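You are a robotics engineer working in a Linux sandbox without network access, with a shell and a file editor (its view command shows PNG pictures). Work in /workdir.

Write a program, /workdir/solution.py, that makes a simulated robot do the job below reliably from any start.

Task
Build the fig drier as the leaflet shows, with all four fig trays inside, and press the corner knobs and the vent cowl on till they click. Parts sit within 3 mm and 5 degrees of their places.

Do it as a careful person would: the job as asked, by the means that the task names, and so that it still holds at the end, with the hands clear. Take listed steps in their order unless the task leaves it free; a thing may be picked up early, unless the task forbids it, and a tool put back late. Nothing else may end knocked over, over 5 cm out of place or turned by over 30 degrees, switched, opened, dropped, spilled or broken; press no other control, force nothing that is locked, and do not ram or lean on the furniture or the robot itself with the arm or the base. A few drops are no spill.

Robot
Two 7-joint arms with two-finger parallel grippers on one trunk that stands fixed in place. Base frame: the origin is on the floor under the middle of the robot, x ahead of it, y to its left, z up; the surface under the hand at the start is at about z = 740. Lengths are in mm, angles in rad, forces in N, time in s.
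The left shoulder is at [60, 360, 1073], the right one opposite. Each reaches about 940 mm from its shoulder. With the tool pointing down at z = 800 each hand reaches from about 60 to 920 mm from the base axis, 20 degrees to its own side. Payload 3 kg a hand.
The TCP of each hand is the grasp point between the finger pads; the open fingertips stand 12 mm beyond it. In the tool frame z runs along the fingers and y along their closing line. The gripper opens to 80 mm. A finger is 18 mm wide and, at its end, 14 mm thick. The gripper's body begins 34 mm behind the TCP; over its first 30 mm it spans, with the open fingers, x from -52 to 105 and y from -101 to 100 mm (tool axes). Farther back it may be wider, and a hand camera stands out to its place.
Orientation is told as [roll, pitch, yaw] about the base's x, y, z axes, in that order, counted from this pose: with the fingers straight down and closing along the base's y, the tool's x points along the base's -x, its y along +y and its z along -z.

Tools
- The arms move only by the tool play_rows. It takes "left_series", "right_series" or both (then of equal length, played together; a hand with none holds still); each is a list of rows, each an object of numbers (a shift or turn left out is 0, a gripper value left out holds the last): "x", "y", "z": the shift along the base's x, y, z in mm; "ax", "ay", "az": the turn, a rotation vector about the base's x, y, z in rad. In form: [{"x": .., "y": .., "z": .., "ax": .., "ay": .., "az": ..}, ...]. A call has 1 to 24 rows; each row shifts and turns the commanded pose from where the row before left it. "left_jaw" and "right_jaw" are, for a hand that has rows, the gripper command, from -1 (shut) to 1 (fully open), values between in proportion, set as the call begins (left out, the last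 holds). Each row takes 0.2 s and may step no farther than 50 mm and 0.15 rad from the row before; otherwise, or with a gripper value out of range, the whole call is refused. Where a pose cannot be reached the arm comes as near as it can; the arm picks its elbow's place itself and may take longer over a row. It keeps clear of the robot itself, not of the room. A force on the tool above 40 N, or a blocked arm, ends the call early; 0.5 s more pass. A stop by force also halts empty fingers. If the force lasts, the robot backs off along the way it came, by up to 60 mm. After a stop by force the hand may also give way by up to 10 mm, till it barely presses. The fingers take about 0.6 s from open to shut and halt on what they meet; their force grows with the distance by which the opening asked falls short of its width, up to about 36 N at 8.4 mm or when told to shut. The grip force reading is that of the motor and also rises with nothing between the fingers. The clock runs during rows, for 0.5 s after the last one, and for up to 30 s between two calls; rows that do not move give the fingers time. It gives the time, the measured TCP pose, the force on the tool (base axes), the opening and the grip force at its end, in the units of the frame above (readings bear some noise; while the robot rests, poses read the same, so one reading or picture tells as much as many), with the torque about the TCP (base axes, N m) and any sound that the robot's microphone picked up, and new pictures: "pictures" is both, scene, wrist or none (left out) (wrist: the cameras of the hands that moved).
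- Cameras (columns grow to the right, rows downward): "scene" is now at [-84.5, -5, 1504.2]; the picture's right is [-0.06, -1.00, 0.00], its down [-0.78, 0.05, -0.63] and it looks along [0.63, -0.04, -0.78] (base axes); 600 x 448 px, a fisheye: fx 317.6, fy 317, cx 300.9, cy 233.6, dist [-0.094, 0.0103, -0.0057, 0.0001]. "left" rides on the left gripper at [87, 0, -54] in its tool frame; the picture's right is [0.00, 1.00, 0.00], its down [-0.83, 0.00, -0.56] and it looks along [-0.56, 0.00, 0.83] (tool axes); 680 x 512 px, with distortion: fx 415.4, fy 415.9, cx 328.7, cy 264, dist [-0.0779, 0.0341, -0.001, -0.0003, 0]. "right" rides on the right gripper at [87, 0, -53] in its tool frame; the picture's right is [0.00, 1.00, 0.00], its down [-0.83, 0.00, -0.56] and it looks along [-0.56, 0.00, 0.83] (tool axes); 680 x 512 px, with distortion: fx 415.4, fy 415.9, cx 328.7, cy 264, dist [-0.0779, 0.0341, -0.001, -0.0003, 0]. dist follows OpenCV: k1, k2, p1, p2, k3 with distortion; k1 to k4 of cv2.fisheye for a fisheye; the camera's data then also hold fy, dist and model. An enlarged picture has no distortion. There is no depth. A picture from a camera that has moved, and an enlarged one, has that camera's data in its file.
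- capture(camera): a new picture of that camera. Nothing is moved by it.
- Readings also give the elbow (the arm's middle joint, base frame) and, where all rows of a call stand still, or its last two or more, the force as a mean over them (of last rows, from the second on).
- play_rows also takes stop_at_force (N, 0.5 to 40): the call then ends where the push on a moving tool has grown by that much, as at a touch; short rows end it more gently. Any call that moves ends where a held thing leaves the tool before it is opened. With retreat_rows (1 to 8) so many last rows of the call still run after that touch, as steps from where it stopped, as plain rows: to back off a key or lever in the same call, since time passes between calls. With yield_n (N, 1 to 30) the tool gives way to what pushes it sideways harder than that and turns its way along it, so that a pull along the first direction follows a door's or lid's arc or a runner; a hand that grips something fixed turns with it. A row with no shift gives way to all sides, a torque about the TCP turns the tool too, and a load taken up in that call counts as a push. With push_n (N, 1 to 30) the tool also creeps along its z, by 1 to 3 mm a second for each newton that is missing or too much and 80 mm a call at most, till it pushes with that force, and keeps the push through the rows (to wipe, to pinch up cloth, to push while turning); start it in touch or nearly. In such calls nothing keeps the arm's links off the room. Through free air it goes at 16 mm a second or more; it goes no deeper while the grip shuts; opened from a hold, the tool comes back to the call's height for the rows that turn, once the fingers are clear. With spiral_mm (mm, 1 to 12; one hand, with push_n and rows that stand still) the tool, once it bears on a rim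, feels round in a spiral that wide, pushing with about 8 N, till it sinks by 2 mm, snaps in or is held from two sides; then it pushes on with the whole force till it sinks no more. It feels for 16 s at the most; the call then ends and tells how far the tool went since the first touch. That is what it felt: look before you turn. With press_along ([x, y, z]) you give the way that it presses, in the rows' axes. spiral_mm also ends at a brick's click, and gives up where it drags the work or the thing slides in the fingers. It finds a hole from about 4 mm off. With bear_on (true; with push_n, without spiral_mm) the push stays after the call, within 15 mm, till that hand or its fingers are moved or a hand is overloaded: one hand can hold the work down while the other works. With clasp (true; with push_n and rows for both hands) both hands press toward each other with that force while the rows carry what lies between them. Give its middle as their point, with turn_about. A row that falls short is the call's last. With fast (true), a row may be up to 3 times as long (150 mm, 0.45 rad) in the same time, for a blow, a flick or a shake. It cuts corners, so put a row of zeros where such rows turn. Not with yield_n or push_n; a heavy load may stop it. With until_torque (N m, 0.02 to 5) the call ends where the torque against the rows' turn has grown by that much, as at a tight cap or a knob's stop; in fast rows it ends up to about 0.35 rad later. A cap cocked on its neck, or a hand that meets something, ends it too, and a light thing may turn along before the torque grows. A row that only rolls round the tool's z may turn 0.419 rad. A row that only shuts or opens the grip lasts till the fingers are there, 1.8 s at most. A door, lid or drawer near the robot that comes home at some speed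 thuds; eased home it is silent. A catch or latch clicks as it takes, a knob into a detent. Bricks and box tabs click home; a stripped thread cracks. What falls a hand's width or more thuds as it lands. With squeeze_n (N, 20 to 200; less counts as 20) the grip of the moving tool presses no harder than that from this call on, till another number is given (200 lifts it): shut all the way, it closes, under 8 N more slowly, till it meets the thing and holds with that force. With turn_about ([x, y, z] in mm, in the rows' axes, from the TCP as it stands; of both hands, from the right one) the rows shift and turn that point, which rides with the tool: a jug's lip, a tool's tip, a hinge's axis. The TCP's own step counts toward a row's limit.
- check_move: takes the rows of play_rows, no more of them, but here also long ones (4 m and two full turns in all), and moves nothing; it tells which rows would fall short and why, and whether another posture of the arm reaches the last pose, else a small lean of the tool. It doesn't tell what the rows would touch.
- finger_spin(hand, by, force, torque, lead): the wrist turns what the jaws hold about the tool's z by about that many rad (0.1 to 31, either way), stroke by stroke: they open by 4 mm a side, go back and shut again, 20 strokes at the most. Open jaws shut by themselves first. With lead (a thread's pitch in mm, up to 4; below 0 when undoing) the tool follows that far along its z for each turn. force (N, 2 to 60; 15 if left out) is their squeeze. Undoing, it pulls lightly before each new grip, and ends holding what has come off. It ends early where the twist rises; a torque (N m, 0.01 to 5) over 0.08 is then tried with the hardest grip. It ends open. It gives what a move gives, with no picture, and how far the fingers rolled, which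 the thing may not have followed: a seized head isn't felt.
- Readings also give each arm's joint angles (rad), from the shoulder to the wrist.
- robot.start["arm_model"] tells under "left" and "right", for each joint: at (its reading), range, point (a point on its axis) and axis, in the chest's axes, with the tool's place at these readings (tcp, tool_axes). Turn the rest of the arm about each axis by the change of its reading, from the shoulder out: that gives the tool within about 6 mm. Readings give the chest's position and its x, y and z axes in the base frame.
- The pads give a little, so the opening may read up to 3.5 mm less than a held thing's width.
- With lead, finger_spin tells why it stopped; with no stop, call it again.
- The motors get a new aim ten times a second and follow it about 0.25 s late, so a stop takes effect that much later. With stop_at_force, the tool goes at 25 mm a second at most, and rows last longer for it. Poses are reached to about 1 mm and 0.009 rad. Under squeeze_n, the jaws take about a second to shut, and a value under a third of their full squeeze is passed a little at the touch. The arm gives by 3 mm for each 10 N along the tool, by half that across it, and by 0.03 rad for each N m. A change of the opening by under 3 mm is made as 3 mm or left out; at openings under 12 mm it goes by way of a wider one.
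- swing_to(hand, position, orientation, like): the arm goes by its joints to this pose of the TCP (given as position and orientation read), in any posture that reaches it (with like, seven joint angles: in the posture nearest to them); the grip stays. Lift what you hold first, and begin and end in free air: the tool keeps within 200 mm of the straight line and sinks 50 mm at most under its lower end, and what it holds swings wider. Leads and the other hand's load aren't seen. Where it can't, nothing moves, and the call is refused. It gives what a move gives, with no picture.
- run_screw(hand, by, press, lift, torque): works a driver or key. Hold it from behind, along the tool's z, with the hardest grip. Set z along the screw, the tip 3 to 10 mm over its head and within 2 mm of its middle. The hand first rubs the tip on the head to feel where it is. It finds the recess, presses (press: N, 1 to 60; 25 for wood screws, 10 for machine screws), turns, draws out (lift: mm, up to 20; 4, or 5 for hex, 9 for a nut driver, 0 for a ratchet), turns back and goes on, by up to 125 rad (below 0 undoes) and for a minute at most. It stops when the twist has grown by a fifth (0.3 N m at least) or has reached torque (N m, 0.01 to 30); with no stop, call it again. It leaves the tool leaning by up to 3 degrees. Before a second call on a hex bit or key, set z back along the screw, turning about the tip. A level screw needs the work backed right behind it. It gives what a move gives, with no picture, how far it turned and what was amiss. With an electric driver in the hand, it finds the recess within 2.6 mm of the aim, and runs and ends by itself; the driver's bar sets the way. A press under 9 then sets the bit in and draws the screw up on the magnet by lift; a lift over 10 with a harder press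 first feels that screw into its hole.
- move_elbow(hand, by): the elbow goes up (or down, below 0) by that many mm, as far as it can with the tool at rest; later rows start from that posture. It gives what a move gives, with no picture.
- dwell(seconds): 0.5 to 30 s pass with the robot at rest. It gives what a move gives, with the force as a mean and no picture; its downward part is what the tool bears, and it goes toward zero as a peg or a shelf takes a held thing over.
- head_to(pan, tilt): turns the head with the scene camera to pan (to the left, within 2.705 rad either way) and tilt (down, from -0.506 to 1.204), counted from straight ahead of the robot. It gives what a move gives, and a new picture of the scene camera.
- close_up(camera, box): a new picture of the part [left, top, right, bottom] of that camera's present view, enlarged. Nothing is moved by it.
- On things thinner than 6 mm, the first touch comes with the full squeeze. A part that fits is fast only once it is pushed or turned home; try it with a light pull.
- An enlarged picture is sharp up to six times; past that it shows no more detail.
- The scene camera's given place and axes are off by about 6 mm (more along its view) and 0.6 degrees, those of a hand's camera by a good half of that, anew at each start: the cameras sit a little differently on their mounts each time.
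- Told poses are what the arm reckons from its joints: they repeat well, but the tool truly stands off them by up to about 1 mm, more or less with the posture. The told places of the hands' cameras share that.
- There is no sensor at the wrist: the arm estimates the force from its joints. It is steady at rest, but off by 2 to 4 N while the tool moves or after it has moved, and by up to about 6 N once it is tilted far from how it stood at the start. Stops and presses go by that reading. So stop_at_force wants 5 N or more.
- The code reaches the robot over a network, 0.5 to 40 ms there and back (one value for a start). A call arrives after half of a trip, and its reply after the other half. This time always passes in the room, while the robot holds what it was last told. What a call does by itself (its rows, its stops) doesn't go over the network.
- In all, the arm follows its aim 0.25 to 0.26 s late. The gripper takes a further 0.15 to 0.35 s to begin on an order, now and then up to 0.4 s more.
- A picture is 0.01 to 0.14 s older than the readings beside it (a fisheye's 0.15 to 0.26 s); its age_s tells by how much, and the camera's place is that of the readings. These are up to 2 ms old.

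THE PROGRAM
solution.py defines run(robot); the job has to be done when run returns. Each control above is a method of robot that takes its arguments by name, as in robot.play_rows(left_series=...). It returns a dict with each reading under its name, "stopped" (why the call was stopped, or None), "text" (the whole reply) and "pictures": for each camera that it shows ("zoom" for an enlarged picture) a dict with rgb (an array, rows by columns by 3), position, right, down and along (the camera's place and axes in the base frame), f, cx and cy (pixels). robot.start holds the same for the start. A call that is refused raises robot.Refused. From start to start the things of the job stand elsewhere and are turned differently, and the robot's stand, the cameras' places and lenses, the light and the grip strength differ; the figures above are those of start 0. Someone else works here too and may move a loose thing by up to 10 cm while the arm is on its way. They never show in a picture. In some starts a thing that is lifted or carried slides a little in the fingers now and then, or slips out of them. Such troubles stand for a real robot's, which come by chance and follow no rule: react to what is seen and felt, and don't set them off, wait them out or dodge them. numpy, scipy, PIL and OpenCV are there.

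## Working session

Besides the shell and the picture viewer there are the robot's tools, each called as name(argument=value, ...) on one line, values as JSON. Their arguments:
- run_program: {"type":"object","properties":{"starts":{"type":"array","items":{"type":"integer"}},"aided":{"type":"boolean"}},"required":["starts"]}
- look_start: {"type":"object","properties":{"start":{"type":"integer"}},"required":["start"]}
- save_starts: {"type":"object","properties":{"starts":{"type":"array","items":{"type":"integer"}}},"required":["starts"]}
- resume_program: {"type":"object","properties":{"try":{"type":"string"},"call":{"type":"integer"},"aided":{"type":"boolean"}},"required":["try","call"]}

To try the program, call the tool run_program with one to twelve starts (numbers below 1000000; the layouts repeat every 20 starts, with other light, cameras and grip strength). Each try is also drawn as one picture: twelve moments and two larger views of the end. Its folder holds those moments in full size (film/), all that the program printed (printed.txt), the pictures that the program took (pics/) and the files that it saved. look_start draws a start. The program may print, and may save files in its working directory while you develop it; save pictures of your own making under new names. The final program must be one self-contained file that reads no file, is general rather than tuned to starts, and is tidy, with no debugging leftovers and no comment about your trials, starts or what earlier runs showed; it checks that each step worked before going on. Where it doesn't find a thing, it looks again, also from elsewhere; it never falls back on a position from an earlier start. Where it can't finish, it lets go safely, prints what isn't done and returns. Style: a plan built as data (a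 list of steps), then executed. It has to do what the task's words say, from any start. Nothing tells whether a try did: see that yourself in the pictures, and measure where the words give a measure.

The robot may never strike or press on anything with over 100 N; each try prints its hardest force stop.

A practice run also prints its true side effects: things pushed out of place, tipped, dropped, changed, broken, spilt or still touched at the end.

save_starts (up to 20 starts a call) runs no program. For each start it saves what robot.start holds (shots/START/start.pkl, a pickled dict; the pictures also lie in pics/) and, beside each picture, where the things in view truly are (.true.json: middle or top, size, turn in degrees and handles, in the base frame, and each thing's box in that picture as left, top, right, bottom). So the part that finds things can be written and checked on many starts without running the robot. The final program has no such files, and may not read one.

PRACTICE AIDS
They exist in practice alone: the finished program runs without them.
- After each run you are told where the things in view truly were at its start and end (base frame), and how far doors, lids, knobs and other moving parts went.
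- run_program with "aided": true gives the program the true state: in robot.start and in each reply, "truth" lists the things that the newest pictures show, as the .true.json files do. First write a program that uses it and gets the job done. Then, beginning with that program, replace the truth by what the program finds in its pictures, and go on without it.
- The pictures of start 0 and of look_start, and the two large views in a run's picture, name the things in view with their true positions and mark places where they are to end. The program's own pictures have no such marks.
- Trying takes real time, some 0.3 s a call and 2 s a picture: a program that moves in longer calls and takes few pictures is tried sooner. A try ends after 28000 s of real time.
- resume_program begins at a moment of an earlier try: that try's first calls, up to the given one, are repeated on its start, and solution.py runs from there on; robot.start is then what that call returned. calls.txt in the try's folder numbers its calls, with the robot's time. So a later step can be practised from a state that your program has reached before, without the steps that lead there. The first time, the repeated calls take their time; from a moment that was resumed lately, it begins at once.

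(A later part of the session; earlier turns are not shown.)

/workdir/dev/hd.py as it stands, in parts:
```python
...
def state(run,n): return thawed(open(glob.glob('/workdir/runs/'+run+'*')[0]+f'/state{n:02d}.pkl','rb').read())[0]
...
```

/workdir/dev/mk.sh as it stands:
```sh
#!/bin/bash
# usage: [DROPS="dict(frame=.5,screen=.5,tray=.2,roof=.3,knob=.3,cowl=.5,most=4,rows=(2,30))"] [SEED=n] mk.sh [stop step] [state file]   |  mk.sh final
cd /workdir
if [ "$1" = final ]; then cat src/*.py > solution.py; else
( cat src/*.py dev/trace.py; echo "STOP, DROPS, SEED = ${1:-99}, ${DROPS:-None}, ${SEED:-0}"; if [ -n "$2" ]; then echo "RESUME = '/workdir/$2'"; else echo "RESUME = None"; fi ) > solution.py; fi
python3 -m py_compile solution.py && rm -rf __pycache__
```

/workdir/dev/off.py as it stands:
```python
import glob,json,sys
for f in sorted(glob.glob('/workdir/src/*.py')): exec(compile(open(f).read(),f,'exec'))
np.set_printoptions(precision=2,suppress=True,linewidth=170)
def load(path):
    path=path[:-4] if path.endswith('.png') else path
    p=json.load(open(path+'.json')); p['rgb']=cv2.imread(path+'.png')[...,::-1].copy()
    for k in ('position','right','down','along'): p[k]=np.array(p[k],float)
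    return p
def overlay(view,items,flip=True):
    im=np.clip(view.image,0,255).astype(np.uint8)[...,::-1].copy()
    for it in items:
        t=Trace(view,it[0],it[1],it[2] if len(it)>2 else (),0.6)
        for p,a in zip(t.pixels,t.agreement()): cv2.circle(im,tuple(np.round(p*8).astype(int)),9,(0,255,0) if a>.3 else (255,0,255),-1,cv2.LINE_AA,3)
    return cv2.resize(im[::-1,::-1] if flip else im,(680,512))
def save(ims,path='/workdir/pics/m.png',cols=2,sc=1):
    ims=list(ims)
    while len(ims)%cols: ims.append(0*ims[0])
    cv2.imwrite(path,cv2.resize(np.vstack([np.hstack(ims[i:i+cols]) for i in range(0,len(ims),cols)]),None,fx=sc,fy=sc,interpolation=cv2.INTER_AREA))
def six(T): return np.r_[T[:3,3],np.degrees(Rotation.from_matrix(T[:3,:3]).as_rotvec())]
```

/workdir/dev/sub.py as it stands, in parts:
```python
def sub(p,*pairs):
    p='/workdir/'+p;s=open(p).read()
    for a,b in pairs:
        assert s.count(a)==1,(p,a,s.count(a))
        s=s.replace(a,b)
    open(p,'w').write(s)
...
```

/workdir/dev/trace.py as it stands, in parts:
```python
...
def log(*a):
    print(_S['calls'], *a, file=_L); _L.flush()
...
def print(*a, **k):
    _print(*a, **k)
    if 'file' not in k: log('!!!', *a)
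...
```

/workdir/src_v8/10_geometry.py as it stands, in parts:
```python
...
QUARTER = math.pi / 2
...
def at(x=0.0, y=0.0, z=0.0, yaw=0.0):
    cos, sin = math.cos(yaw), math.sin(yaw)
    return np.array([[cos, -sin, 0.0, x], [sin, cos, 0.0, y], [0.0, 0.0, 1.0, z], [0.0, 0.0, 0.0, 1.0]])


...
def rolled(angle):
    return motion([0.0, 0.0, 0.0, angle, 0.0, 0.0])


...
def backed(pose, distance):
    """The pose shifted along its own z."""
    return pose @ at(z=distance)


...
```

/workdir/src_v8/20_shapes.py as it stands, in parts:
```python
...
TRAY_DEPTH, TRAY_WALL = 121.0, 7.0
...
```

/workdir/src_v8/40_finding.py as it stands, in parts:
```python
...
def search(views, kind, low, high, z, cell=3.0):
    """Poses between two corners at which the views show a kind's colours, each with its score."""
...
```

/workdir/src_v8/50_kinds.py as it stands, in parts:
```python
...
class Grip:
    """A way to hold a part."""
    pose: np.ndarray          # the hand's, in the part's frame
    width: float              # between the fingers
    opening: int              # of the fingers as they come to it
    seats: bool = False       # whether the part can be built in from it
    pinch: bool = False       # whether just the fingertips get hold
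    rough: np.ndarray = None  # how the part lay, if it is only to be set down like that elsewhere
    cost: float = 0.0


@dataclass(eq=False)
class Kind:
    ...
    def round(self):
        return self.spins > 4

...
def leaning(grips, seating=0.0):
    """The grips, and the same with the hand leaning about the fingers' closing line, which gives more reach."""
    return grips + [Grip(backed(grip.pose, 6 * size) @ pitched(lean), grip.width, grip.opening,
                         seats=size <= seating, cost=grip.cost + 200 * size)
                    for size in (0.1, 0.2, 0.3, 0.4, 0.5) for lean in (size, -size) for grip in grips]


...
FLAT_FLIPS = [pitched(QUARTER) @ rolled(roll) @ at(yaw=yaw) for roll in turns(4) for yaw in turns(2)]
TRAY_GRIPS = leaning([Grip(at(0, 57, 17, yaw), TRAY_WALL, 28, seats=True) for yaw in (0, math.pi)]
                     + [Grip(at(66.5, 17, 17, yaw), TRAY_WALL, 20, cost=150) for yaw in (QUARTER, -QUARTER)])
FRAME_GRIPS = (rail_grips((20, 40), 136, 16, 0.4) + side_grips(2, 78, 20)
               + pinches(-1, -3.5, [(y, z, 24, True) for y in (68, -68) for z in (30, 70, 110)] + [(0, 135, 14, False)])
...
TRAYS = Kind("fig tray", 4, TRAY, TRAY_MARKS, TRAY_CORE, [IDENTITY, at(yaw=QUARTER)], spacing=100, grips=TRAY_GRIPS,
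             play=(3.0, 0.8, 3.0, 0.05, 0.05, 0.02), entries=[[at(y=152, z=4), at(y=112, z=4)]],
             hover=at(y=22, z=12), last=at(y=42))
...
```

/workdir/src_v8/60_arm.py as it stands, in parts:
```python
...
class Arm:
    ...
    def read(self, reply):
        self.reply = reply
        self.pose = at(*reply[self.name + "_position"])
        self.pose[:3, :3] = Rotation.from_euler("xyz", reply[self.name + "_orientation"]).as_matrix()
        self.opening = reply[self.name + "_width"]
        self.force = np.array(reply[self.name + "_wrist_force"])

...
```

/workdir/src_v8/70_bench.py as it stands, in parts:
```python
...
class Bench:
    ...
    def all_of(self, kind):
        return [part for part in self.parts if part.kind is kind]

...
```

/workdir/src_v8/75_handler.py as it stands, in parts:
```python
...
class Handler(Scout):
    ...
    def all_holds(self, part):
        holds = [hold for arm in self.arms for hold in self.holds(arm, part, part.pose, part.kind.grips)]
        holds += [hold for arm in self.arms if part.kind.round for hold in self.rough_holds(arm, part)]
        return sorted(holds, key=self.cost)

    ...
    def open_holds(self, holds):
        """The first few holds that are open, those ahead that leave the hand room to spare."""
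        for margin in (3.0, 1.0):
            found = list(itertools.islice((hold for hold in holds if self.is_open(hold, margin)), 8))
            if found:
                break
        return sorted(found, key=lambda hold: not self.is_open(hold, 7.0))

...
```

```bash
cd /workdir && cat src/80_builder.py
```

```text
# ---------------------------------------------------------------- the job

NUDGES = [(0.0, 0.0), (0.0, 0.0), (1.3, 0.0), (-1.3, 0.0), (0.0, 1.3), (0.0, -1.3)]
HINDRANCES = {KNOBS: 250, COWLS: 250, TRAYS: 250, ROOFS: 800}  # what it is worth, in mm of way, to leave them be


class Builder(Handler):
    """Builds the drier."""

    def __init__(self, robot):
        super().__init__(robot)
        self.measured = []

    # Getting ready

    def look_round(self):
        self.parts = []
        self.survey(self.head_views(), LARGE)

    def calibrate(self, hand, kind):
        arm = getattr(self, hand)
        part = max(self.find(kind), key=lambda part: arm.slack(part.pose))
        if not self.visit(arm, part):
            raise Setback(f"the {kind.name} is not where it was")
        self.calibrate_hand(arm, part)
        self.measured.append(part)

    def take_stock(self):
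        self.table_z = float(np.mean([part.pose[2, 3] for part in self.measured]))
        views = self.calibrate_head(self.head_views(), self.measured)
        self.parts = []
        self.survey(views, LARGE)
        self.overlook(self.right, self.all_of(RACKS)[0])
        self.survey(views, SMALL)
        self.known_area = self.free_area(views)

    # Getting a part into a hand that can bring it to its seat

    def placings(self, arm, kind, seat, grip, spare=6.0, base=None):
        """The poses on the base, each with its way in, by which the arm can seat a part that it holds by this grip."""
        if not grip.seats or kind is TRAYS and arm is self.right:
            return
        base = self.base.pose if base is None else base
        found = [(pose, entry) for pose in ([seat] if kind is TRAYS else kind.spun(seat)) for entry in kind.entries
                 if all(arm.reaches(base @ pose @ shift @ grip.pose, spare) for shift in (entry[0], entry[-1], kind.last))]
        for pose, entry in sorted(found, key=lambda placing: arm.strain(base @ placing[0] @ placing[1][0] @ grip.pose)):
            if tilt_of(grip.pose) < 0.05 or self.is_clear(arm, base @ pose @ grip.pose, grip.opening, self.obstacles()):
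                yield pose, entry

    def best_hold(self, kind, places, seat):
        """The hold, if any, by which one of some parts goes straight from its place to the seat."""
        options = []
        for arm, grip in itertools.product(self.arms, kind.grips):
            for pose, _ in itertools.islice(self.placings(arm, kind, seat, grip), 1):
                strain = arm.strain(self.base.pose @ pose @ grip.pose)
                options += [(strain + self.cost(hold) + 0.05 * apart(place, self.base.pose), hold)
                            for part, place in places.items() for hold in self.holds(arm, part, place, [grip])]
        return next(iter(self.open_holds([hold for _, hold in sorted(options, key=lambda option: option[0])])), None)

    def routes(self, giver, kind, held, seat, passes):
        """Hand-overs (grip, pose) that bring a part to a hand that can seat it, at once or by a further one."""
        for grip in (grip for grip in kind.grips if not grip.pinch and grip.cost <= 100):
            if any(self.placings(giver.mate, kind, seat, grip)) if passes == 1 else not grip.seats:
                poses = self.meetings(giver, kind, held, grip)
                if poses and (passes == 1 or any(self.routes(giver.mate, kind, grip.pose, seat, 1))):
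                    yield from ((grip, pose) for pose in poses[:4])

    def pass_on(self, arm, seat):
        """Hands the held part over toward a hand that can seat it; returns whether there was a way."""
        self.withdraw(arm.mate, arm.mate.rest)
        for passes in (1, 2):
            for grip, pose in self.routes(arm, arm.load.kind, inverse(arm.lie), seat, passes):
                if self.can_go((arm, pose @ inverse(arm.lie)), (arm.mate, pose @ grip.pose)):
                    self.hand_over(arm, grip, pose)
                    return True
        return False

    def bring_nearer(self, part, seat):
        """Moves a part on toward a pose from which it can go to the seat; returns whether there was a way."""
        kind = part.kind
        if kind.marks:
            return self.shift(part, (spot for spot in self.free_spots(part, [self.base.pose])
                                     if self.best_hold(kind, {part: spot}, seat)))
        for hold in self.all_holds(part):
            if self.is_open(hold) and any(any(self.routes(hold.arm, kind, hold.grip.pose, seat, passes)) for passes in (1, 2)):
                self.pick(hold)
                return True
        return kind is SCREENS and self.pick_leaning_screen(part)

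    def fetch(self, kind, seat):
        """Picks up a part for the seat or brings one nearer. One that has strayed goes first."""
        for stray in (True, False):
            parts = [part for part in self.find(kind) if part.stray == stray]
            hold = parts and self.best_hold(kind, {part: part.pose for part in parts}, seat)
            if hold:
                self.pick(hold)
            if hold or any(self.bring_nearer(part, seat) for part in parts):
                return
        for part in self.find(kind):
            part.lost = True  # it may not lie as it seemed to
        raise Setback(f"no {kind.name} can be reached")

    def take(self, kind, seat):
        """Returns an arm that holds a part for this seat."""
        for _ in range(10):
            arm = self.left if self.left.load else self.right
            if not arm.load:
                self.fetch(kind, seat)
            elif any(self.placings(arm, kind, seat, arm.grip, 2)) and not (kind.marks and arm.tries > 1):
                arm.tries += 1
                return arm
            elif kind.marks or not self.pass_on(arm, seat):
                self.put_back(arm)
        raise Setback(f"no {kind.name} could be taken")

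    # The base

    def is_workable(self, base, spare):
        """Whether the arms reach all that they have to build on a base in this pose."""
        jobs = [(FRAMES, NEAR_SEAT), (FRAMES, FAR_SEAT), (SCREENS, BACK_SEAT), (SCREENS, FRONT_SEAT),
                (TRAYS, TRAY_SEATS[0]), (TRAYS, TRAY_SEATS[-1]), (ROOFS, ROOF_SEAT)]
        return all(any(any(self.placings(self.left if kind is TRAYS else self.right, kind, seat, grip, spare, base))
                       for grip in kind.grips[:2]) for kind, seat in jobs)

    def track(self, *stops):
        """The base's poses on its way through these stops."""
        return [at(*(share * (end - start)[:3, 3])) @ start
                for start, end in zip((self.base.pose, *stops), stops) for share in np.linspace(0, 1, 9)]

    def in_the_way(self, stops, spare):
        backs = [inverse(pose) for pose in self.track(*stops)]
        found = []
        for part in self.standing(self.base):
            if part.holder is not self.base and any(apart(part.pose, stop) < 300 for stop in (self.base.pose, *stops)):
                points = moved(part.pose, part.kind.shape.points[::4])
                gaps = [BASE.gap(moved(back, points)) for back in backs]
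                if min(gaps) < min(spare, gaps[0] - 1) or gaps[-1] < part.kind.room + spare - 8:
                    found.append(part)
        return found

    def last_chances(self):
        """For each small part that is hemmed in now, the ways to take it once the rack is empty."""
        rack = self.all_of(RACKS)[0].points()
        for part in (*self.all_of(KNOBS), *self.all_of(COWLS)):
            if not any(self.is_open(hold) for arm in self.arms for hold in self.holds(arm, part, part.pose, part.kind.grips)):
                yield [hold for hold in self.all_holds(part) if self.is_clear_hold(hold, rack, 1.0)]

    def choose_site(self):
        """The stops on the base's way to the handiest place to build at, and the parts that have to make way."""
        base, options = self.base.pose, []
        edge = self.known_area[0, 0] + base[0, 3] - self.base.points()[:, 0].min()
        for x, y in itertools.product(np.arange(edge - 20, 760, 10), base[1, 3] + np.arange(-120, 121, 10)):
            site = at(x, y, base[2, 3], yaw_of(base))
            beyond = sum(self.right.slack(site @ raised(seat, 30)) < 15 for seat in KNOB_SEATS)
            cost = apart(site, base) + 5 * max(0.0, edge - x) + 50 * beyond
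            options += [(cost, [site]), (cost + 60, [at(base[0, 3] - x) @ site, site])]
        best, chances = (math.inf, None, []), list(filter(None, self.last_chances()))
        for cost, stops in sorted(options, key=lambda option: option[0]):
            if cost < best[0] and self.is_workable(stops[-1], 22):
                hindrances = self.in_the_way(stops, 12)
                cost += sum(HINDRANCES.get(part.kind, math.inf) for part in hindrances)
                drier = moved(stops[-1], WHOLE_DRIER.skin)
                if cost < best[0]:
                    cost += sum(400 for holds in chances if not any(self.is_clear_hold(hold, drier, 6.0) for hold in holds))
                    best = min(best, (cost, stops, hindrances), key=lambda option: option[0])
        if best[1] is None:
            raise Setback("there is no room to build the drier")
        return best[1:]

    def is_handy(self, part, place, site):
        """Whether a part in this place can be picked up to be built in, even with the whole drier at the site."""
        points = np.vstack([moved(site, WHOLE_DRIER.skin), self.all_of(RACKS)[0].points()])
        return any(self.is_clear_hold(hold, points, 5.0)
                   for arm in ([self.left] if part.kind is TRAYS else self.arms) for grip in part.kind.grips if grip.seats
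                   for hold in self.holds(arm, part, place, [grip]))

    def move_aside(self, part, track):
        return self.shift(part, (spot for spot in self.free_spots(part, track) if self.is_handy(part, spot, track[-1])))

    def make_room(self, track):
        """Moves one of the trays farther out, toward the table's left corners; returns whether there was a way."""
        def remoteness(pose):
            return pose[1, 3] + abs(pose[0, 3] - self.known_area[:, 0].mean())

        for tray in sorted(self.find(TRAYS), key=lambda tray: -remoteness(tray.pose)):
            spots = [spot for spot in self.free_spots(tray, track) if remoteness(spot) > remoteness(tray.pose) + 25]
            if self.shift(tray, (spot for spot in sorted(spots, key=remoteness, reverse=True)
                                 if self.is_handy(tray, spot, track[-1]))):
                return True
        return False

    def gather(self, *stops):
        """Brings out, while they can be reached, the parts that the drier would hide at the end of these stops."""
        self.empty_hands()
        track = self.track(*stops) or [self.base.pose]
        for part in (*self.find(TRAYS), *self.find(KNOBS), *self.find(COWLS)):
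            for _ in range(2):
                if self.is_handy(part, part.pose, track[-1]) or part.lost or not self.move_aside(part, track):
                    break

    def clear_site(self, landmark=None):
        """Looks at the base, or at a part on it, and moves away what is in its way; returns the stops on that way."""
        self.empty_hands()
        for _ in range(10):
            base, = self.find(BASES)
            if self.visit(self.nearer_arm(base), landmark or base):
                stops, hindrances = self.choose_site()
                if not hindrances:
                    self.gather(*stops)
                    self.building = True
                    return stops
                track = self.track(*stops)
                if not (any(self.move_aside(part, track) for part in hindrances) or self.make_room(track)):
                    raise Setback(f"there is no room for the {hindrances[0].kind.name}")
        raise Setback("the way for the base cannot be cleared")

    def draw_base(self, frame, stop):
        """Takes hold of a side frame that is pegged into the base and slides the base to the stop by it."""
        way = (stop - self.base.pose)[:3, 3]
        heading = unit(way)
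        holds = [hold for hold in self.all_holds(frame) if hold.grip.seats and hold.arm.reaches(at(*way) @ hold.hand)]
        holds.sort(key=lambda hold: self.cost(hold) + 10 * hold.hand[:3, 3] @ heading)
        hold = next(filter(self.is_open, holds), None)  # at its trailing end, or else it would tip out of the holes
        if hold is None:
            raise Setback("the base cannot be reached")
        arm = hold.arm
        arm.set_jaws(hold.grip.opening)
        self.travel(arm, backed(hold.hand, 35))
        self.close_on(arm, frame, hold.grip)
        start = arm.pose
        braced = start @ rolled(0.14 * np.cross(heading, UP) @ start[:3, 0])  # this keeps the frame upright
        try:
            arm.move(at(*way / 4) @ braced, at(*way) @ braced, stride=5, stop_at_force=15)
            arm.go(at(*(arm.pose - start)[:3, 3]) @ start)
            arm.let_go()
        finally:
            self.put_at(self.base, at(*(arm.pose - start)[:2, 3]) @ self.base.pose)
        arm.lift(35)
        self.overlook(arm, self.base)
        frame.pose = self.base.pose @ frame.seat
        self.measure(arm, frame)

    def site_base(self, seat):
        """Draws the base, by the side frame in this seat, to where the arms reach all of the drier."""
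        for count in range(6):
            frame = self.build_in(FRAMES, seat, Builder.stand_in)
            stops = self.clear_site(frame)
            if apart(stops[-1], self.base.pose) < (30 if count else 5) and self.is_workable(self.base.pose, 12) \
                    and not self.in_the_way([self.base.pose], 4):
                return
            self.draw_base(frame, stops[0])
        raise Setback("the base is not within reach")

    # Putting a part in

    def line_up(self, arm, seat):
        """Brings the held part before its seat and measures both; returns its pose on the base and its way in."""
        kind = arm.load.kind
        for _ in range(5):
            pose, entry = next(self.placings(arm, kind, seat, arm.grip, 2), (None, None))
            if pose is None:
                raise Setback(f"the {kind.name} cannot be brought to its place")
            start = pose @ at(*entry[0][:3, 3]) @ kind.hover
            goal = self.base.pose @ start @ inverse(arm.lie)
            self.travel(arm, goal if apart(arm.pose, goal) < 30 else self.overhead(arm, goal))
            offset = (self.measure(arm, arm.load) - start)[:3, 3]
            if np.linalg.norm(offset[:2]) < 8 and offset[2] < 40:
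                return pose, entry
        raise Setback(f"the {kind.name} cannot be lined up")

    def engage(self, arm, seat):
        """Brings the held part some way into its seat; returns the pose on the base that it is to have."""
        for nudge in NUDGES:
            pose, entry = self.line_up(arm, seat)
            way = [self.base.pose @ at(*nudge) @ pose @ shift @ inverse(arm.lie) for shift in entry]
            arm.settle(way[0], arm.lie[:3, 3])
            arm.move(*way[1:], start=way[0], stride=3.0 if arm.load.kind is TRAYS else 1.5, stop_at_force=10)
            error = step_of(inverse(pose @ entry[-1]) @ self.measure(arm, arm.load))
            if np.linalg.norm(error[:2]) < 4 and error[2] < 2.5 and np.linalg.norm(error[3:5]) < 0.04:
                return pose
            back = self.shift_to(arm, pose @ entry[0] @ at(y=22)) if arm.load.kind is TRAYS else (0, 0, 15)
            arm.go(at(*back) @ arm.pose, stride=8)
            self.locate(arm.mate, self.base)
        raise Setback(f"the {arm.load.kind.name} does not go in")

    def shift_to(self, arm, pose):
        """The shift that takes the held part to a pose on the base."""
        return (self.base.pose @ pose - arm.held())[:3, 3]

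    def stand_in(self, arm, seat):
        """Lowers a side frame, a screen or the roof into its seat and lets go."""
        part, pose = arm.load, self.engage(arm, seat)
        for _ in range(4):
            if part.kind is SCREENS:
                arm.settle(raised(self.base.pose @ pose, -self.shift_to(arm, pose)[2]) @ inverse(arm.lie))
            above_trays = self.base.pose[2, 3] + TRAY_SEATS[-1][2, 3] + TRAY_HEIGHT + FINGERTIP + 3
            depth = self.shift_to(arm, pose)[2] - 1.0
            if seat is FRONT_SEAT:
                depth = max(depth, above_trays - arm.pose[2, 3])
            if not arm.feel((0, 0, depth), 10, stride=4):
                break
            self.measure(arm, part)
            if self.lacks(part, seat) < 5:
                break
        else:
            arm.go(self.overhead(arm, arm.pose), stride=10)
            raise Setback(f"the {part.kind.name} jams")
        arm.let_go().pose = self.base.pose @ pose
        arm.lift(30)
        self.measure(arm, part)

    def slide_in(self, arm, seat):
        """Slides a tray in on its runners as far as the hand goes and lets go."""
        self.engage(arm, seat)
        if arm.feel(self.shift_to(arm, raised(seat @ TRAYS.last, 4)), 8, stride=5):
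            if np.linalg.norm(self.shift_to(arm, seat @ TRAYS.last)) > 8:
                arm.go(at(*self.shift_to(arm, seat @ TRAYS.entries[0][0] @ at(y=22))) @ arm.pose, stride=10)
                raise Setback("the tray catches on the frames")
        arm.feel((0, 0, self.shift_to(arm, seat)[2]), 6, stride=1.5)
        part = arm.let_go()
        part.pose = self.base.pose @ seat @ at(y=(inverse(self.base.pose) @ part.pose)[1, 3])
        arm.lift(18)
        arm.go(self.behind_tray(seat, self.lacks(part, seat) + 8, 18), stride=20)

    def set_on(self, arm, seat):
        """Sets a knob on its peg or the cowl in its collar and lets go."""
        arm.clicked = False
        pose = self.engage(arm, seat)
        for force in (6, 14):
            arm.feel((0, 0, self.shift_to(arm, pose)[2] + 1.0), force, stride=1.5)
            if force > 6:
                self.measure(arm, arm.load)
            if self.shift_to(arm, pose)[2] > -5.5:
                break
        else:  # it would fall off
            arm.lift(20)
            self.put_back(arm)
            raise Setback("it sticks on the way in")
        part = arm.let_go()
        part.pose, part.clicked = self.base.pose @ raised(pose, 2), arm.clicked
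        arm.go(backed(arm.pose, 30), stride=10)

    # Bringing it home

    def seating(self, part, seat):
        """Of the poses on the base in which a part fills the seat, the one nearest to its own."""
        return min(part.kind.spun(seat), key=lambda pose: misfit_of(self.base.pose @ pose, part.pose)[1])

    def lacks(self, part, seat):
        """How far a part still has to go into the seat; without end if it is not on its way in."""
        kind, on_base, pose = part.kind, inverse(self.base.pose) @ part.pose, self.seating(part, seat)
        x, y, z = moved(on_base, kind.top) - moved(pose, kind.top)
        across, along, most = (z, y, 60) if kind is TRAYS else (y, z, 12)
        straight = tilt_of(on_base) < 0.15 if kind.round else misfit_of(on_base, pose)[1] < 0.08
        return along if straight and math.hypot(x, across) < 4 and -4 < along < most else math.inf

    def behind_tray(self, seat, distance, height=0.0):
        """The left hand's pose with the back of an open finger at a tray that stands out this far."""
        poses = [self.base.pose @ seat @ at(0, distance + TRAY_DEPTH / 2 + FINGER_BACK, TRAY_HEIGHT + height, yaw)
                 for yaw in (0, math.pi)]
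        return min(poses, key=lambda pose: abs(self.left.roll(pose)))

    def push_tray(self, part, seat):
        """Pushes a tray that lies on its runners to the middle, the last few millimetres by sight."""
        arm, out, inward = self.left, self.lacks(part, seat), -self.base.pose[:3, 1]
        self.travel(arm, self.behind_tray(seat, out + 8, 18))
        arm.set_jaws(80)
        arm.settle(self.behind_tray(seat, out + 6))
        stride = out + 2.5
        for _ in range(4):
            arm.feel(stride * inward, 8, stride=4)
            reached = (self.behind_tray(seat, 0) - arm.pose)[:3, 3] @ inward
            part.pose = self.base.pose @ seat @ at(y=min(reached, out))
            self.measure(arm, part)
            out = self.lacks(part, seat)
            stride = out + 0.5
            if not 0.4 < out < 10:
                break
        back = at(*(-5 * inward)) @ arm.pose
        arm.go(back, raised(back, 60), stride=15)

    def press_on(self, part):
        """Presses the shut fingertips on the top of a part: firmly where it is to click."""
        top, points = moved(part.pose, part.kind.top), self.obstacles(part)
        options = [(arm, at(*top, yaw_of(arm.pose) + turn) @ pitched(lean) @ at(-7 * np.sign(lean), 0, FINGERTIP + 4))
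                   for arm in self.arms for turn in turns(12) for lean in (0, 0.15, -0.15, 0.3, -0.3)]
        for arm, pose in sorted(options, key=lambda option: 200 * tilt_of(option[1])
                                + misfit_of(option[1], option[0].pose) @ (1, 50)):
            if arm.reaches(raised(pose, 15), 3) and self.is_clear(arm, pose, 0, points):
                break
        else:
            raise Setback(f"the {part.kind.name} cannot be reached")
        self.travel(arm, raised(pose, 12))
        arm.set_jaws(0)
        arm.settle(raised(pose, 6))
        arm.feel((0, 0, -25), 6, stride=2)
        arm.lift(arm.press(28 if part.kind.round else 8) + 25)
        part.clicked = part.kind.round and arm.clicked
        if not part.clicked:
            arm.set_jaws(80)
            self.measure(arm, part)

    def build_in(self, kind, seat, put_in):
        """Puts a part in its seat, unless it is there already, brings it home and returns it."""
        self.find(kind)
        part = next((part for part in self.standing() if part.kind is kind and not part.doubts
                     and self.lacks(part, seat) < math.inf), None)
        if part is None:
            arm = self.take(kind, seat)
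            part = arm.load
            put_in(self, arm, seat)
        for count in range(4):
            lack = self.lacks(part, seat)
            if part.clicked or ((count > 1 and lack < 0.8) if kind.round else lack < 1.7):
                part.holder, part.seat = self.base, self.seating(part, seat)
                part.pose = self.base.pose @ part.seat
                return part
            if lack == math.inf:
                break
            self.push_tray(part, seat) if kind is TRAYS else self.press_on(part)
        part.stray, part.doubts, part.lost = True, 1, bool(kind.marks)
        raise Setback(f"the {kind.name} does not sit in its place")

    def empty_hands(self):
        for arm in self.arms:
            if arm.load:
                self.put_back(arm)

    def finish(self):
        self.empty_hands()
        self.park()
```

```bash
cd /workdir && grep -H "grip .* fig tray" runs/*/log.txt | awk '{print $1,$2,$3,$4,$5,$6,$7,$8,$9,$10}' | awk '{n=$7; if (n ~ /^[0-9]+$/ && (n%4)>=2) print}' | head -40; grep -h "grip .* fig tray" runs/*/log.txt | awk '{print $6}' | sort -n | uniq -c | head -40
```

```text
    135 0
    179 1
      3 9
      5 27
      4 38
```

```bash
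cd /workdir && ls runs/044_start61/pics | sed -n '1,400p' | grep -v json | awk -F_ '$1>=305 && $1<=313' | head; ls runs/044_start61/o03{0,1}* 
```

```text
308_zoom.png
309_zoom.png
runs/044_start61/o0302_TRAY0.jpg
runs/044_start61/o0304_TRAY0.jpg
runs/044_start61/o0308_TRAY0.jpgls: cannot access 'runs/044_start61/o031*': No such file or directory
```

View /workdir/runs/044_start61/o0308_TRAY0.jpg

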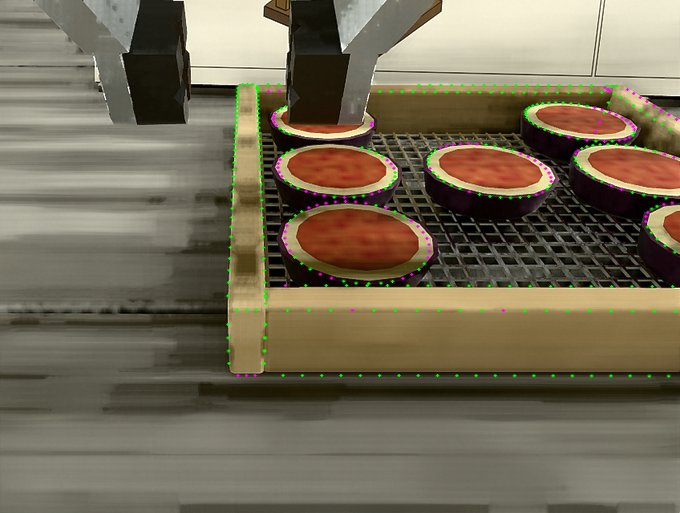

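```bash
cd /workdir && grep -H "grip .* fig tray \(9\|27\|38\) " runs/*/log.txt | cut -c1-100; grep -n "66.5" src_v*/50_kinds.py | cut -c1-200
```

```text
runs/034_start19/log.txt:58   grip left fig tray 9  tilt 0.10
runs/037_start39/log.txt:69   grip left fig tray 9  tilt 0.10
runs/044_start59/log.txt:62   grip left fig tray 9  tilt 0.10
runs/044_start61/log.txt:307   grip left fig tray 27  tilt 0.30
runs/044_start61/log.txt:332   grip left fig tray 27  tilt 0.30
runs/044_start61/log.txt:356   grip left fig tray 38  tilt 0.50
runs/044_start61/log.txt:381   grip left fig tray 27  tilt 0.30
runs/044_start61/log.txt:407   grip left fig tray 38  tilt 0.49
runs/044_start61/log.txt:436   grip left fig tray 27  tilt 0.30
runs/044_start61/log.txt:462   grip left fig tray 38  tilt 0.50
runs/044_start61/log.txt:487   grip left fig tray 27  tilt 0.30
runs/044_start61/log.txt:512   grip left fig tray 38  tilt 0.50
src_v3/50_kinds.py:117:                     + [Grip(at(66.5, 17, 17, yaw), TRAY_WALL, 20, cost=150) for yaw in (QUARTER, -QUARTER)])
src_v4/50_kinds.py:117:                     + [Grip(at(66.5, 17, 17, yaw), TRAY_WALL, 20, cost=150) for yaw in (QUARTER, -QUARTER)])
src_v5/50_kinds.py:117:                     + [Grip(at(66.5, 17, 17, yaw), TRAY_WALL, 20, cost=150) for yaw in (QUARTER, -QUARTER)])
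src_v6/50_kinds.py:117:                     + [Grip(at(66.5, 17, 17, yaw), TRAY_WALL, 20, cost=150) for yaw in (QUARTER, -QUARTER)])
src_v7/50_kinds.py:117:                     + [Grip(at(66.5, 17, 17, yaw), TRAY_WALL, 20, cost=150) for yaw in (QUARTER, -QUARTER)])
src_v8/50_kinds.py:120:                     + [Grip(at(66.5, 17, 17, yaw), TRAY_WALL, 20, cost=150) for yaw in (QUARTER, -QUARTER)])
```

```bash
cd /workdir && cat > dev/mv.py <<'E'
import re,glob,numpy as np
for f in sorted(glob.glob('runs/0[2-9]*/log.txt')):
    L=open(f).read().split('\n')
    for i,l in enumerate(L):
        if 'is not where it was' in l:
            # previous and next truth
            pre=[x for x in L[max(0,i-14):i] if ' fit ' in x and 'true [' in x]
            post=[x for x in L[i:i+14] if ' fit ' in x and 'true [' in x]
            def g(x):
                m=re.search(r'([A-Z]+) q=\S+ \[(\S+) (\S+).*true \[(\S+), (\S+)\]',x); return m.group(1),np.array([float(m.group(2)),float(m.group(3))]),np.array([float(m.group(4)),float(m.group(5))])
            if pre and post:
                a=g(pre[-1]);b=g(post[0])
                d=b[2]-a[1]
                print(f[5:-8],a[0],a[1].round(),'->',b[2],'d',d.round(),round(float(np.linalg.norm(d))))
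            break
E
python3 dev/mv.py | head -70
```

```text
022_start11 KNOB [ 926. -350.] -> [ 870. -308.] d [-56.  42.] 70
028_start10 FRAME [574.  71.] -> [583.  67.] d [ 9. -4.] 10
028_start12 ROOF [ 632. -241.] -> [ 637. -271.] d [  6. -30.] 30
028_start2 TRAY [648. 458.] -> [588. 487.] d [-60.  28.] 67
033_start16 KNOB [536.   8.] -> [698. 100.] d [162.  92.] 186
034_start0 SCREEN [606. 218.] -> [620. 259.] d [14. 41.] 43
036_start25 FRAME [ 833. -338.] -> [ 835. -334.] d [2. 4.] 5
036_start26 KNOB [ 610. -336.] -> [ 591. -400.] d [-19. -64.] 67
036_start31 KNOB [ 928. -349.] -> [779.  99.] d [-149.  448.] 472
037_start25 TRAY [632. 434.] -> [635. 488.] d [ 3. 54.] 54
037_start39 COWL [ 746. -554.] -> [ 709. -585.] d [-37. -32.] 49
041_start43 TRAY [829. 242.] -> [716. -26.] d [-113. -268.] 291
041_start44 KNOB [ 890. -522.] -> [ 919. -598.] d [ 29. -76.] 81
041_start46 ROOF [ 634. -135.] -> [ 593. -124.] d [-42.  11.] 43
041_start48 KNOB [ 521. -378.] -> [ 582. -359.] d [61. 19.] 64
041_start49 TRAY [590. 519.] -> [669. 534.] d [79. 15.] 80
041_start51 TRAY [625. 356.] -> [596. 293.] d [-29. -62.] 69
044_start55 KNOB [ 592. -468.] -> [ 600. -560.] d [  8. -92.] 92
044_start56 TRAY [809. 342.] -> [780. 270.] d [-29. -72.] 77
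044_start57 KNOB [614.  53.] -> [814. 107.] d [200.  54.] 207
044_start59 KNOB [ 598. -428.] -> [ 658. -444.] d [ 60. -16.] 62
044_start60 TRAY [619. 155.] -> [575. 218.] d [-44.  63.] 77
044_start61 TRAY [861. 329.] -> [912. 305.] d [ 51. -24.] 56
044_start62 KNOB [ 798. -499.] -> [ 784. -434.] d [-14.  65.] 66
```

```bash
cd /workdir && cat dev/sub.py && grep -n "grip\.pose" src/*.py | cut -c1-170 && cat dev/hd.py && cat dev/kin.py
```

```text
def sub(p,*pairs):
    p='/workdir/'+p;s=open(p).read()
    for a,b in pairs:
        assert s.count(a)==1,(p,a,s.count(a))
        s=s.replace(a,b)
    open(p,'w').write(s)
def between(p,a,b,new):
    p='/workdir/'+p;s=open(p).read();assert s.count(a)==1,(a,s.count(a));i=s.index(a);j=s.index(b,i) if b else len(s)
    open(p,'w').write(s[:i]+new+s[j:])
src/50_kinds.py:41:        self.grips = [grip for grip in self.grips if not body.escape(grip.pose, grip.pose[:3, 2], self.shape.skin, 3.0)]
src/50_kinds.py:68:    return grips + [Grip(backed(grip.pose, 6 * size) @ pitched(lean), grip.width, grip.opening,
src/60_arm.py:184:            self.load, self.grip, self.lie, self.tries = part, grip, inverse(grip.pose), 0
src/75_handler.py:14:        return self.pose @ self.grip.pose
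src/75_handler.py:24:        if hand_shape(grip.opening).lowest(pose @ grip.pose) > 1.0:
src/75_handler.py:96:            goal = part.pose @ grip.pose
src/75_handler.py:122:        self.travel(arm, backed(part.pose @ hold.grip.pose, 35))
src/75_handler.py:141:                beside = min(SCREENS.spun(other.pose @ at(y=top[1])), key=lambda pose: arm.strain(pose @ grip.pose))
src/75_handler.py:142:                hand = beside @ grip.pose
src/75_handler.py:185:        for pose in sorted(poses, key=lambda pose: arm.strain(pose @ grip.pose)):
src/75_handler.py:186:            if arm.reaches(pose @ grip.pose, 15) and self.is_open(Hold(arm, part, pose, grip)):
src/75_handler.py:209:                     if arm.reaches(pose @ arm.grip.pose, 0))
src/75_handler.py:216:        hand, ups = hand_shape(80), [held[:3, 2], grip.pose[:3, 2]][::giver.side]
src/75_handler.py:217:        if abs(ups[0] @ ups[1]) > 0.5 or hand.escape(grip.pose, grip.pose[:3, 2], moved(held, hand.skin), 20):
src/75_handler.py:223:            hands = ((giver, held), (giver.mate, grip.pose))
src/75_handler.py:236:        beside = [giver.held() @ grip.pose @ at(0, y, 110) for y in (90, -90)]  # so as not to see it edge on
src/75_handler.py:240:        taker.go(*(backed(part.pose @ grip.pose, distance) for distance in (110, 35)), stride=20)
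src/80_builder.py:45:                 if all(arm.reaches(base @ pose @ shift @ grip.pose, spare) for shift in (entry[0], entry[-1], kind.last))]
src/80_builder.py:46:        for pose, entry in sorted(found, key=lambda placing: arm.strain(base @ placing[0] @ placing[1][0] @ grip.pose)):
src/80_builder.py:47:            if tilt_of(grip.pose) < 0.05 or self.is_clear(arm, base @ pose @ grip.pose, grip.opening, self.obstacles()):
src/80_builder.py:55:                strain = arm.strain(self.base.pose @ pose @ grip.pose)
src/80_builder.py:65:                if poses and (passes == 1 or any(self.routes(giver.mate, kind, grip.pose, seat, 1))):
src/80_builder.py:73:                if self.can_go((arm, pose @ inverse(arm.lie)), (arm.mate, pose @ grip.pose)):
src/80_builder.py:85:            if self.is_open(hold) and any(any(self.routes(hold.arm, kind, hold.grip.pose, seat, passes)) for passes in (1, 2)):
exec(open('/workdir/dev/off.py').read())
import os,time;os.chdir('/tmp');exec(open('/workdir/dev/trace.py').read())
fit,adjust=_fit0,_adjust
def pk(path):
    d=pickle.load(open(glob.glob('/workdir/runs/'+path+'*')[0],'rb'));d['b'],d['part']=thawed(d['state']);d['views']=unpack(d['views']);return d
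def picno(run,call):
    n=0
    for l in open(glob.glob('/workdir/runs/'+run+'*')[0]+'/calls.txt'):
        w=l.split()
        if w and w[0].isdigit() and int(w[0])<=call and ('close_up' in l or 'head_to' in l): n+=1
    return n
def state(run,n): return thawed(open(glob.glob('/workdir/runs/'+run+'*')[0]+f'/state{n:02d}.pkl','rb').read())[0]
def shot(run,call,arm): return View(load(sorted(glob.glob(glob.glob('/workdir/runs/'+run+'*')[0]+'/pics/*.png'),key=lambda f:int(f.split('/')[-1].split('_')[0]))[2+picno(run,call)]),arm.mount_error)
# kinematic test bed: the real planner on a mock robot. usage: kin.py first last [drop rate] [v]
exec(open('/workdir/dev/map.py').read().split("\nif __name__")[0])
import collections,traceback
W=type('W',(),{})()
def inside(shape,pose,points,margin):
    p=moved(inverse(pose),points); lo,hi=shape.bounds
    p=p[((p>lo-margin)&(p<hi+margin)).all(1)]
    if not len(p): return False
    return any(((p>a-margin)&(p<c+margin)).all(1).any() for a,c in shape.boxes) or any(((np.hypot(p[:,0]-x,p[:,1]-y)<r+margin)&(p[:,2]>z0-margin)&(p[:,2]<z1+margin)).any() for x,y,z0,z1,r in shape.rods)
def hull(kind,pose): return cv2.convexHull(np.float32(moved(pose,kind.shape.skin)[:,:2]))[:,0]
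def fits(b,part,pose,gap):
    h=hull(part.kind,pose)
    if h[:,0].min()<511 or h[:,0].max()>(975 if part.kind is BASES else 940) or abs(h[:,1]-W.c).max()>640: return False
    for o in b.parts:
        if o is part or o.holder or apart(o.pose,pose)>450 or o in (b.left.load,b.right.load): continue
        g=hull(o.kind,W.true.get(o,o.pose))
        if cv2.intersectConvexConvex(h,g)[0]>0 or max(max(cv2.pointPolygonTest(g,tuple(map(float,p)),True) for p in h),max(cv2.pointPolygonTest(h,tuple(map(float,p)),True) for p in g))>-gap: return False
    return True
def rest(kind,rng,tilt=None):
    if kind is KNOBS: t=rng.choice([0,QUARTER,QUARTER,math.pi,2.45]) if tilt is None else 0 if tilt<.7 else QUARTER if tilt<2.2 else math.pi
    elif kind is COWLS: t=rng.choice([0,1.2,1.2,2.7]) if tilt is None else 0 if tilt<.55 else 1.2 if tilt<2 else 2.7
    elif kind is FRAMES: t=rng.choice([-QUARTER,QUARTER])
    elif kind is SCREENS: t=QUARTER
    else: t=0
    p=at(yaw=rng.uniform(-3.14,3.14))@pitched(t)@at(*-kind.middle)
    return raised(p,740-kind.shape.lowest(p))
def drop(b,part,where,tilt=None,spread=25):
    for i in range(3000):
        pose=at(*(where[:2]+W.rng.normal(size=2)*(spread+i/15)))@rest(part.kind,W.rng,tilt)
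        if fits(b,part,pose,1): break
    W.true[part]=pose; note(f"drop {part.kind.name} {moved(pose,part.kind.middle).round()[:2]} tilt {tilt_of(pose):.1f}")
def note(t): W.log.append(t); W.verbose and print('   ',t)
def stack(n=4):
    f=sys._getframe(2); out=[]
    while f and len(out)<n:
        if f.f_code.co_name not in ('play','move','go','lift'): out.append(f.f_code.co_name)
        f=f.f_back
    return '<'.join(out)
def play(self,rows,**o):
    b=W.b; W.calls+=1
    for row in rows:
        s=np.array([row.get(k,0.) for k in ('x','y','z','ax','ay','az')])
        assert np.linalg.norm(s[:3])<=50 and np.linalg.norm(s[3:])<=.15,('row',s)
        p=self.pose.copy(); p[:3,:3]=Rotation.from_rotvec(s[3:]).as_matrix()@p[:3,:3]; p[:3,3]+=s[:3]; self.pose=p
        if 'stop_at_force' not in o and s.any():
            skin=moved(p,self.body().skin[::2]); load=moved(self.held(),self.load.kind.shape.skin) if self.load else None
            if skin[:,2].min()<739 or load is not None and load[:,2].min()<738: W.hits.add(f"table {stack()}")
            if inside(self.mate.body(),self.mate.pose,skin,0): W.hits.add(f"mate {stack()}")
            for q in b.standing():
                if apart(q.pose,p)<380 and not q.lost:
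                    if inside(q.kind.shape,q.pose,skin,-2.) and 'press_on' not in stack(1): W.hits.add(f"hand-{q.kind.name} {stack()}")
                    if load is not None and 'draw_base' not in stack() and inside(q.kind.shape,q.pose,load,-2.) and not (q.kind in (RACKS,BASES) and self.load.kind in (FRAMES,SCREENS) and any(w in stack(2) for w in('pick','put_down'))): W.hits.add(f"{self.load.kind.name}-{q.kind.name} {stack()}")
            if self.load and W.countdown is not None:
                W.countdown-=1
                if W.countdown<0:
                    W.countdown=None; part=self.load; part.lost=True; self.let_go(); drop(b,part,moved(part.pose,part.kind.middle))
                    raise Setback('slip')
    if self.name+'_jaw' in o: self.opening=max((o[self.name+'_jaw']+1)*40,W.width if 'close_on' in stack(2) else 0)
Arm.play=play; Arm.raise_elbow=Arm.untwist=lambda s:None
def press(self,force): self.clicked=True; return 3.
Arm.press=press
_close=Handler.close_on
def close_on(self,arm,part,grip):
    W.width=grip.width; first=not part.stray; _close(self,arm,part,grip)
    W.verbose and print('    grip',arm.name,part.kind.name,'rough' if grip.rough is not None else part.kind.grips.index(grip),arm.pose[:3,3].round(),'%.2f'%tilt_of(arm.pose),stack(3))
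    W.grips+=1
    W.countdown=int(W.rng.integers(2,30)) if first and 'draw_base' not in stack(1) and W.rng.random()<W.rate else None
Handler.close_on=close_on
_put=Handler.put_down
def put_down(self,arm,pose):
    part=arm.load; _put(self,arm,pose)
    if part.lost:
        if part.kind.round and part.kind.grips and arm.grip.rough is not None: W.true[part]=pose
        else: drop(self,part,moved(pose,part.kind.middle),tilt_of(pose),4)
    else: part.pose=pose
Handler.put_down=put_down
def visit(self,arm,part,yaw=0.):
    if part.holder: self.travel(arm,self.overhead(arm,arm.looking_at(moved(part.holder.pose,90*UP),400,yaw))); return True
    self.travel(arm,self.overhead(arm,at(*part.pose[:3,3],yaw)@at(x=-60)))
    if part is W.moved:
        W.moved=None
        for i in range(200):
            a=W.rng.uniform(0,6.3); pose=at(*W.rng.uniform(50,100)*np.array([math.cos(a),math.sin(a)]))@part.pose@at(yaw=W.rng.normal()*.1)
            if fits(self,part,pose,8) and pose[0,3]<870: part.pose=pose; note(f"moved {part.kind.name} {pose[:2,3].round()}"); break
    return True
def measure(self,arm,part):
    if part is arm.load: part.pose=arm.held()
    return inverse(self.base.pose)@part.pose
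def recover(self,part):
    part.pose=W.true.pop(part); part.holder,part.lost,part.stray,part.doubts=None,False,True,0; self.park()
Scout.visit,Scout.measure,Scout.recover=visit,measure,recover
Scout.sight=lambda *a:True; Scout.sight_load=Scout.locate=lambda *a:None
def make(s):
    rng=W.rng; W.true={}
    if s<20:
        b=full(s); W.c=b.all_of(RACKS)[0].pose[1,3]+255
        if s==12: b.parts.append(Part(KNOBS,at(855,-142,740)))
    else:
        b=full(0); W.c=c=rng.choice([-50,0,50,100]); rack=Part(RACKS,at(835,c-255,740,QUARTER))
        b.parts=[rack]+[Part(k,rack.pose@t,rack,t) for k,T in ((FRAMES,FRAMES_IN_RACK),(SCREENS,SCREENS_IN_RACK)) for t in T]
    U=rng.uniform; c=W.c
    G={BASES:lambda:at(U(650,865) if rng.random()<.4 else U(750,815),c+rng.normal()*15,740,rng.choice([0,QUARTER])+rng.normal()*.07),
       ROOFS:lambda:at(U(616,650),c+U(-285,-199),740,QUARTER+rng.normal()*.07),
       TRAYS:lambda:at(U(586,877),c+(U(190,510) if rng.random()<.9 else U(-30,190)),740,QUARTER+rng.normal()*.45),
       COWLS:lambda:at(U(564,891),c+U(-524,-384),740),
       KNOBS:lambda:at(U(522,900),c+(U(-596,-330) if rng.random()<.7 else U(-330,40)),740)}
    for kind,g in G.items():
        n=0
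        while len(b.all_of(kind))<kind.count:
            p=Part(kind,g()); n+=1
            if n>3000: return make(s)
            if kind is BASES and p.pose[1,1]<p.pose[0,1]: p.pose=p.pose@at(yaw=math.pi)
            if fits(b,p,p.pose,3 if kind.round else 10): b.parts.append(p)
    P=b.obstacles(); b.known_area=np.array([[517,max(c-635,-720)],[min(P[:,0].max(),940),min(c+635,720)]])
    for arm in b.arms: arm.pose=arm.rest
    b.robot.Refused=type('R',(Exception,),{})
    return b
def trial(s,rate=0.,verbose=False):
    W.rng=np.random.default_rng(s); W.log=[]; W.hits=set(); W.verbose=verbose; W.countdown=None; W.rate=rate; W.calls=W.grips=0; W.width=0
    W.b=b=make(s); loose=[p for p in b.parts if p.kind.marks and p.kind is not RACKS]
    W.moved=loose[W.rng.integers(len(loose))] if s>=20 and W.rng.random()<.6 else None
    t=time.time(); first=drawmap(b,title=str(s)); res='ok'
    for n,(name,action,*args) in list(enumerate(PLAN))[4:]:
        verbose and print(n,name,'%.0fs'%(time.time()-t)); seen=collections.Counter()
        for _ in range(TRIES):
            try: action(b,*args); break
            except Setback as e:
                seen[str(e)]+=1; note(f"{n}: {e}")
                if str(e)!='slip' and seen[str(e)]>1: res=f'FAIL {n}: {e}'; break
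            except Exception: res='CRASH '+traceback.format_exc()[-500:]; break
        else: res=f'FAIL {n} tries'
        if res!='ok': break
    print(s,res,'%.0fs'%(time.time()-t),'grips',W.grips,[l for l in W.log if 'slip' not in l][-3:] if res!='ok' else '',sorted(W.hits)[:3] or '',flush=True)
    if res!='ok': os.makedirs('/tmp/kin',exist_ok=True); cv2.imwrite(f'/tmp/kin/{s}.png',np.hstack([first,drawmap(b,title=res[:60])]))
    return b
import os
_o=outline
def outline(kind,pose): return np.c_[hull(kind,pose),np.zeros(len(hull(kind,pose)))]
if __name__=='__main__':
    a=sys.argv; S=[int(x) for x in a[1].split(',') if x] if ',' in a[1] else range(*map(int,a[1].split(':')))
    for s in S: trial(s,float(a[2]) if len(a)>2 else 0.,len(a)>3)
```

```bash
cd /workdir && cat > /tmp/e.py <<'E'
exec(open('/workdir/dev/sub.py').read())
sub('src/50_kinds.py',
("""    cost: float = 0.0

""","""    sway: float = 0.0         # by which the hand is rolled as it comes; the part then swings into line with it
    cost: float = 0.0

    @property
    def coming(self):
        return self.pose @ rolled(self.sway)

"""),
("""TRAY_GRIPS = leaning([Grip(at(0, 57, 17, yaw), TRAY_WALL, 28, seats=True) for yaw in (0, math.pi)]
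                     + [Grip(at(66.5, 17, 17, yaw), TRAY_WALL, 20, cost=150) for yaw in (QUARTER, -QUARTER)])
""","""TRAY_GRIPS = leaning([Grip(at(0, 57, 17, yaw), TRAY_WALL, 28, seats=True) for yaw in (0, math.pi)]) \\
    + [Grip(at(0, 57, 17 + 14 * sway, yaw), TRAY_WALL, 22, sway=-sway * math.cos(yaw), cost=400 * sway)
       for sway in (0.1, 0.2, 0.3) for yaw in (0, math.pi)]
"""))
sub('src/75_handler.py',
("return self.pose @ self.grip.pose","return self.pose @ self.grip.coming"),
("goal = part.pose @ grip.pose","goal = part.pose @ grip.coming"),
("backed(part.pose @ hold.grip.pose, 35)","backed(part.pose @ hold.grip.coming, 35)"))
E
python3 /tmp/e.py && cat > /tmp/t.py <<'E'
exec(open('/workdir/dev/hd.py').read())
b=state('044_start61',13)
tray=[p for p in b.all_of(TRAYS) if not p.holder][0]
b.can_go=lambda *m:True
for y in (200,305,450,600):
    row=[]
    for yaw in np.radians([0,15,30,45,60,75,90,105,120,150]):
        best=0
        for x in range(860,1010,10):
            tray.pose=at(x,y,740,yaw)
            if b.open_holds(b.all_holds(tray)): best=x
            else: break
        row.append(best)
    print(y,row)
E
python3 /tmp/t.py | head
```

```text
200 [920, 930, 930, 930, 940, 940, 940, 930, 930, 930]
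305 [930, 940, 940, 940, 940, 950, 960, 950, 940, 940]
450 [920, 930, 940, 940, 940, 950, 950, 950, 940, 940]
600 [900, 890, 900, 910, 910, 910, 920, 930, 920, 910]
```

```bash
cd /workdir && dev/mk.sh 14 runs/044_start61/state13.pkl
```

```text
(no output)
```

resume_program(try="044_start61", call=292, aided=true)

```text
start 61: the program ran to its end; ended at 489 s after 67 calls; force stops 0; side effects: none; picture: runs/045_start61/film.png
truly, at the start (base frame, mm): drier base middle [789.0, -79.0, 749.0], turned 0.0 degrees; side frame middle [835.0, -236.0, 835.0], turned 90.0 degrees; side frame middle [835.0, -384.0, 835.0], turned -90.0 degrees; fly screen middle [835.0, -280.0, 815.0], turned 0.0 degrees; fly screen middle [835.0, -330.0, 815.0], turned 0.0 degrees; fig tray middle [590.0, 69.0, 749.0], turned 94.0 degrees; fig tray middle [630.0, 380.0, 749.0], turned -122.0 degrees; fig tray middle [811.0, 141.0, 749.0], turned 10.0 degrees; fig tray middle [862.0, 328.0, 749.0], turned -92.0 degrees; drier roof middle [630.0, -297.0, 752.0], turned -94.0 degrees; corner knob middle [567.0, -616.0, 750.0], turned 24.0 degrees; corner knob middle [564.0, -451.0, 750.0], turned 67.0 degrees; corner knob middle [747.0, -469.0, 750.0], turned 98.0 degrees; corner knob middle [698.0, -445.0, 750.0], turned 11.0 degrees; vent cowl middle [661.0, -514.0, 758.0], turned 132.0 degrees
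truly, at the end (base frame, mm): drier base middle [687.0, -78.0, 749.0], turned 0.0 degrees; side frame middle [610.0, -79.0, 831.0], turned -180.0 degrees; side frame middle [765.0, -77.0, 831.0], turned 0.0 degrees; fly screen middle [688.0, -144.0, 828.0], turned 1.0 degrees; fly screen middle [835.0, -330.0, 815.0], turned 0.0 degrees; fig tray middle [687.0, -78.0, 783.0], turned 0.0 degrees; fig tray middle [686.0, -78.0, 847.0], turned -180.0 degrees; fig tray middle [687.0, -77.0, 815.0], turned 0.0 degrees; fig tray middle [687.0, -78.0, 879.0], turned -180.0 degrees; drier roof middle [630.0, -297.0, 752.0], turned -94.0 degrees; vent cowl middle [661.0, -514.0, 758.0], turned 132.0 degrees
slide fig tray 4 in: the fig tray is not where it was
```

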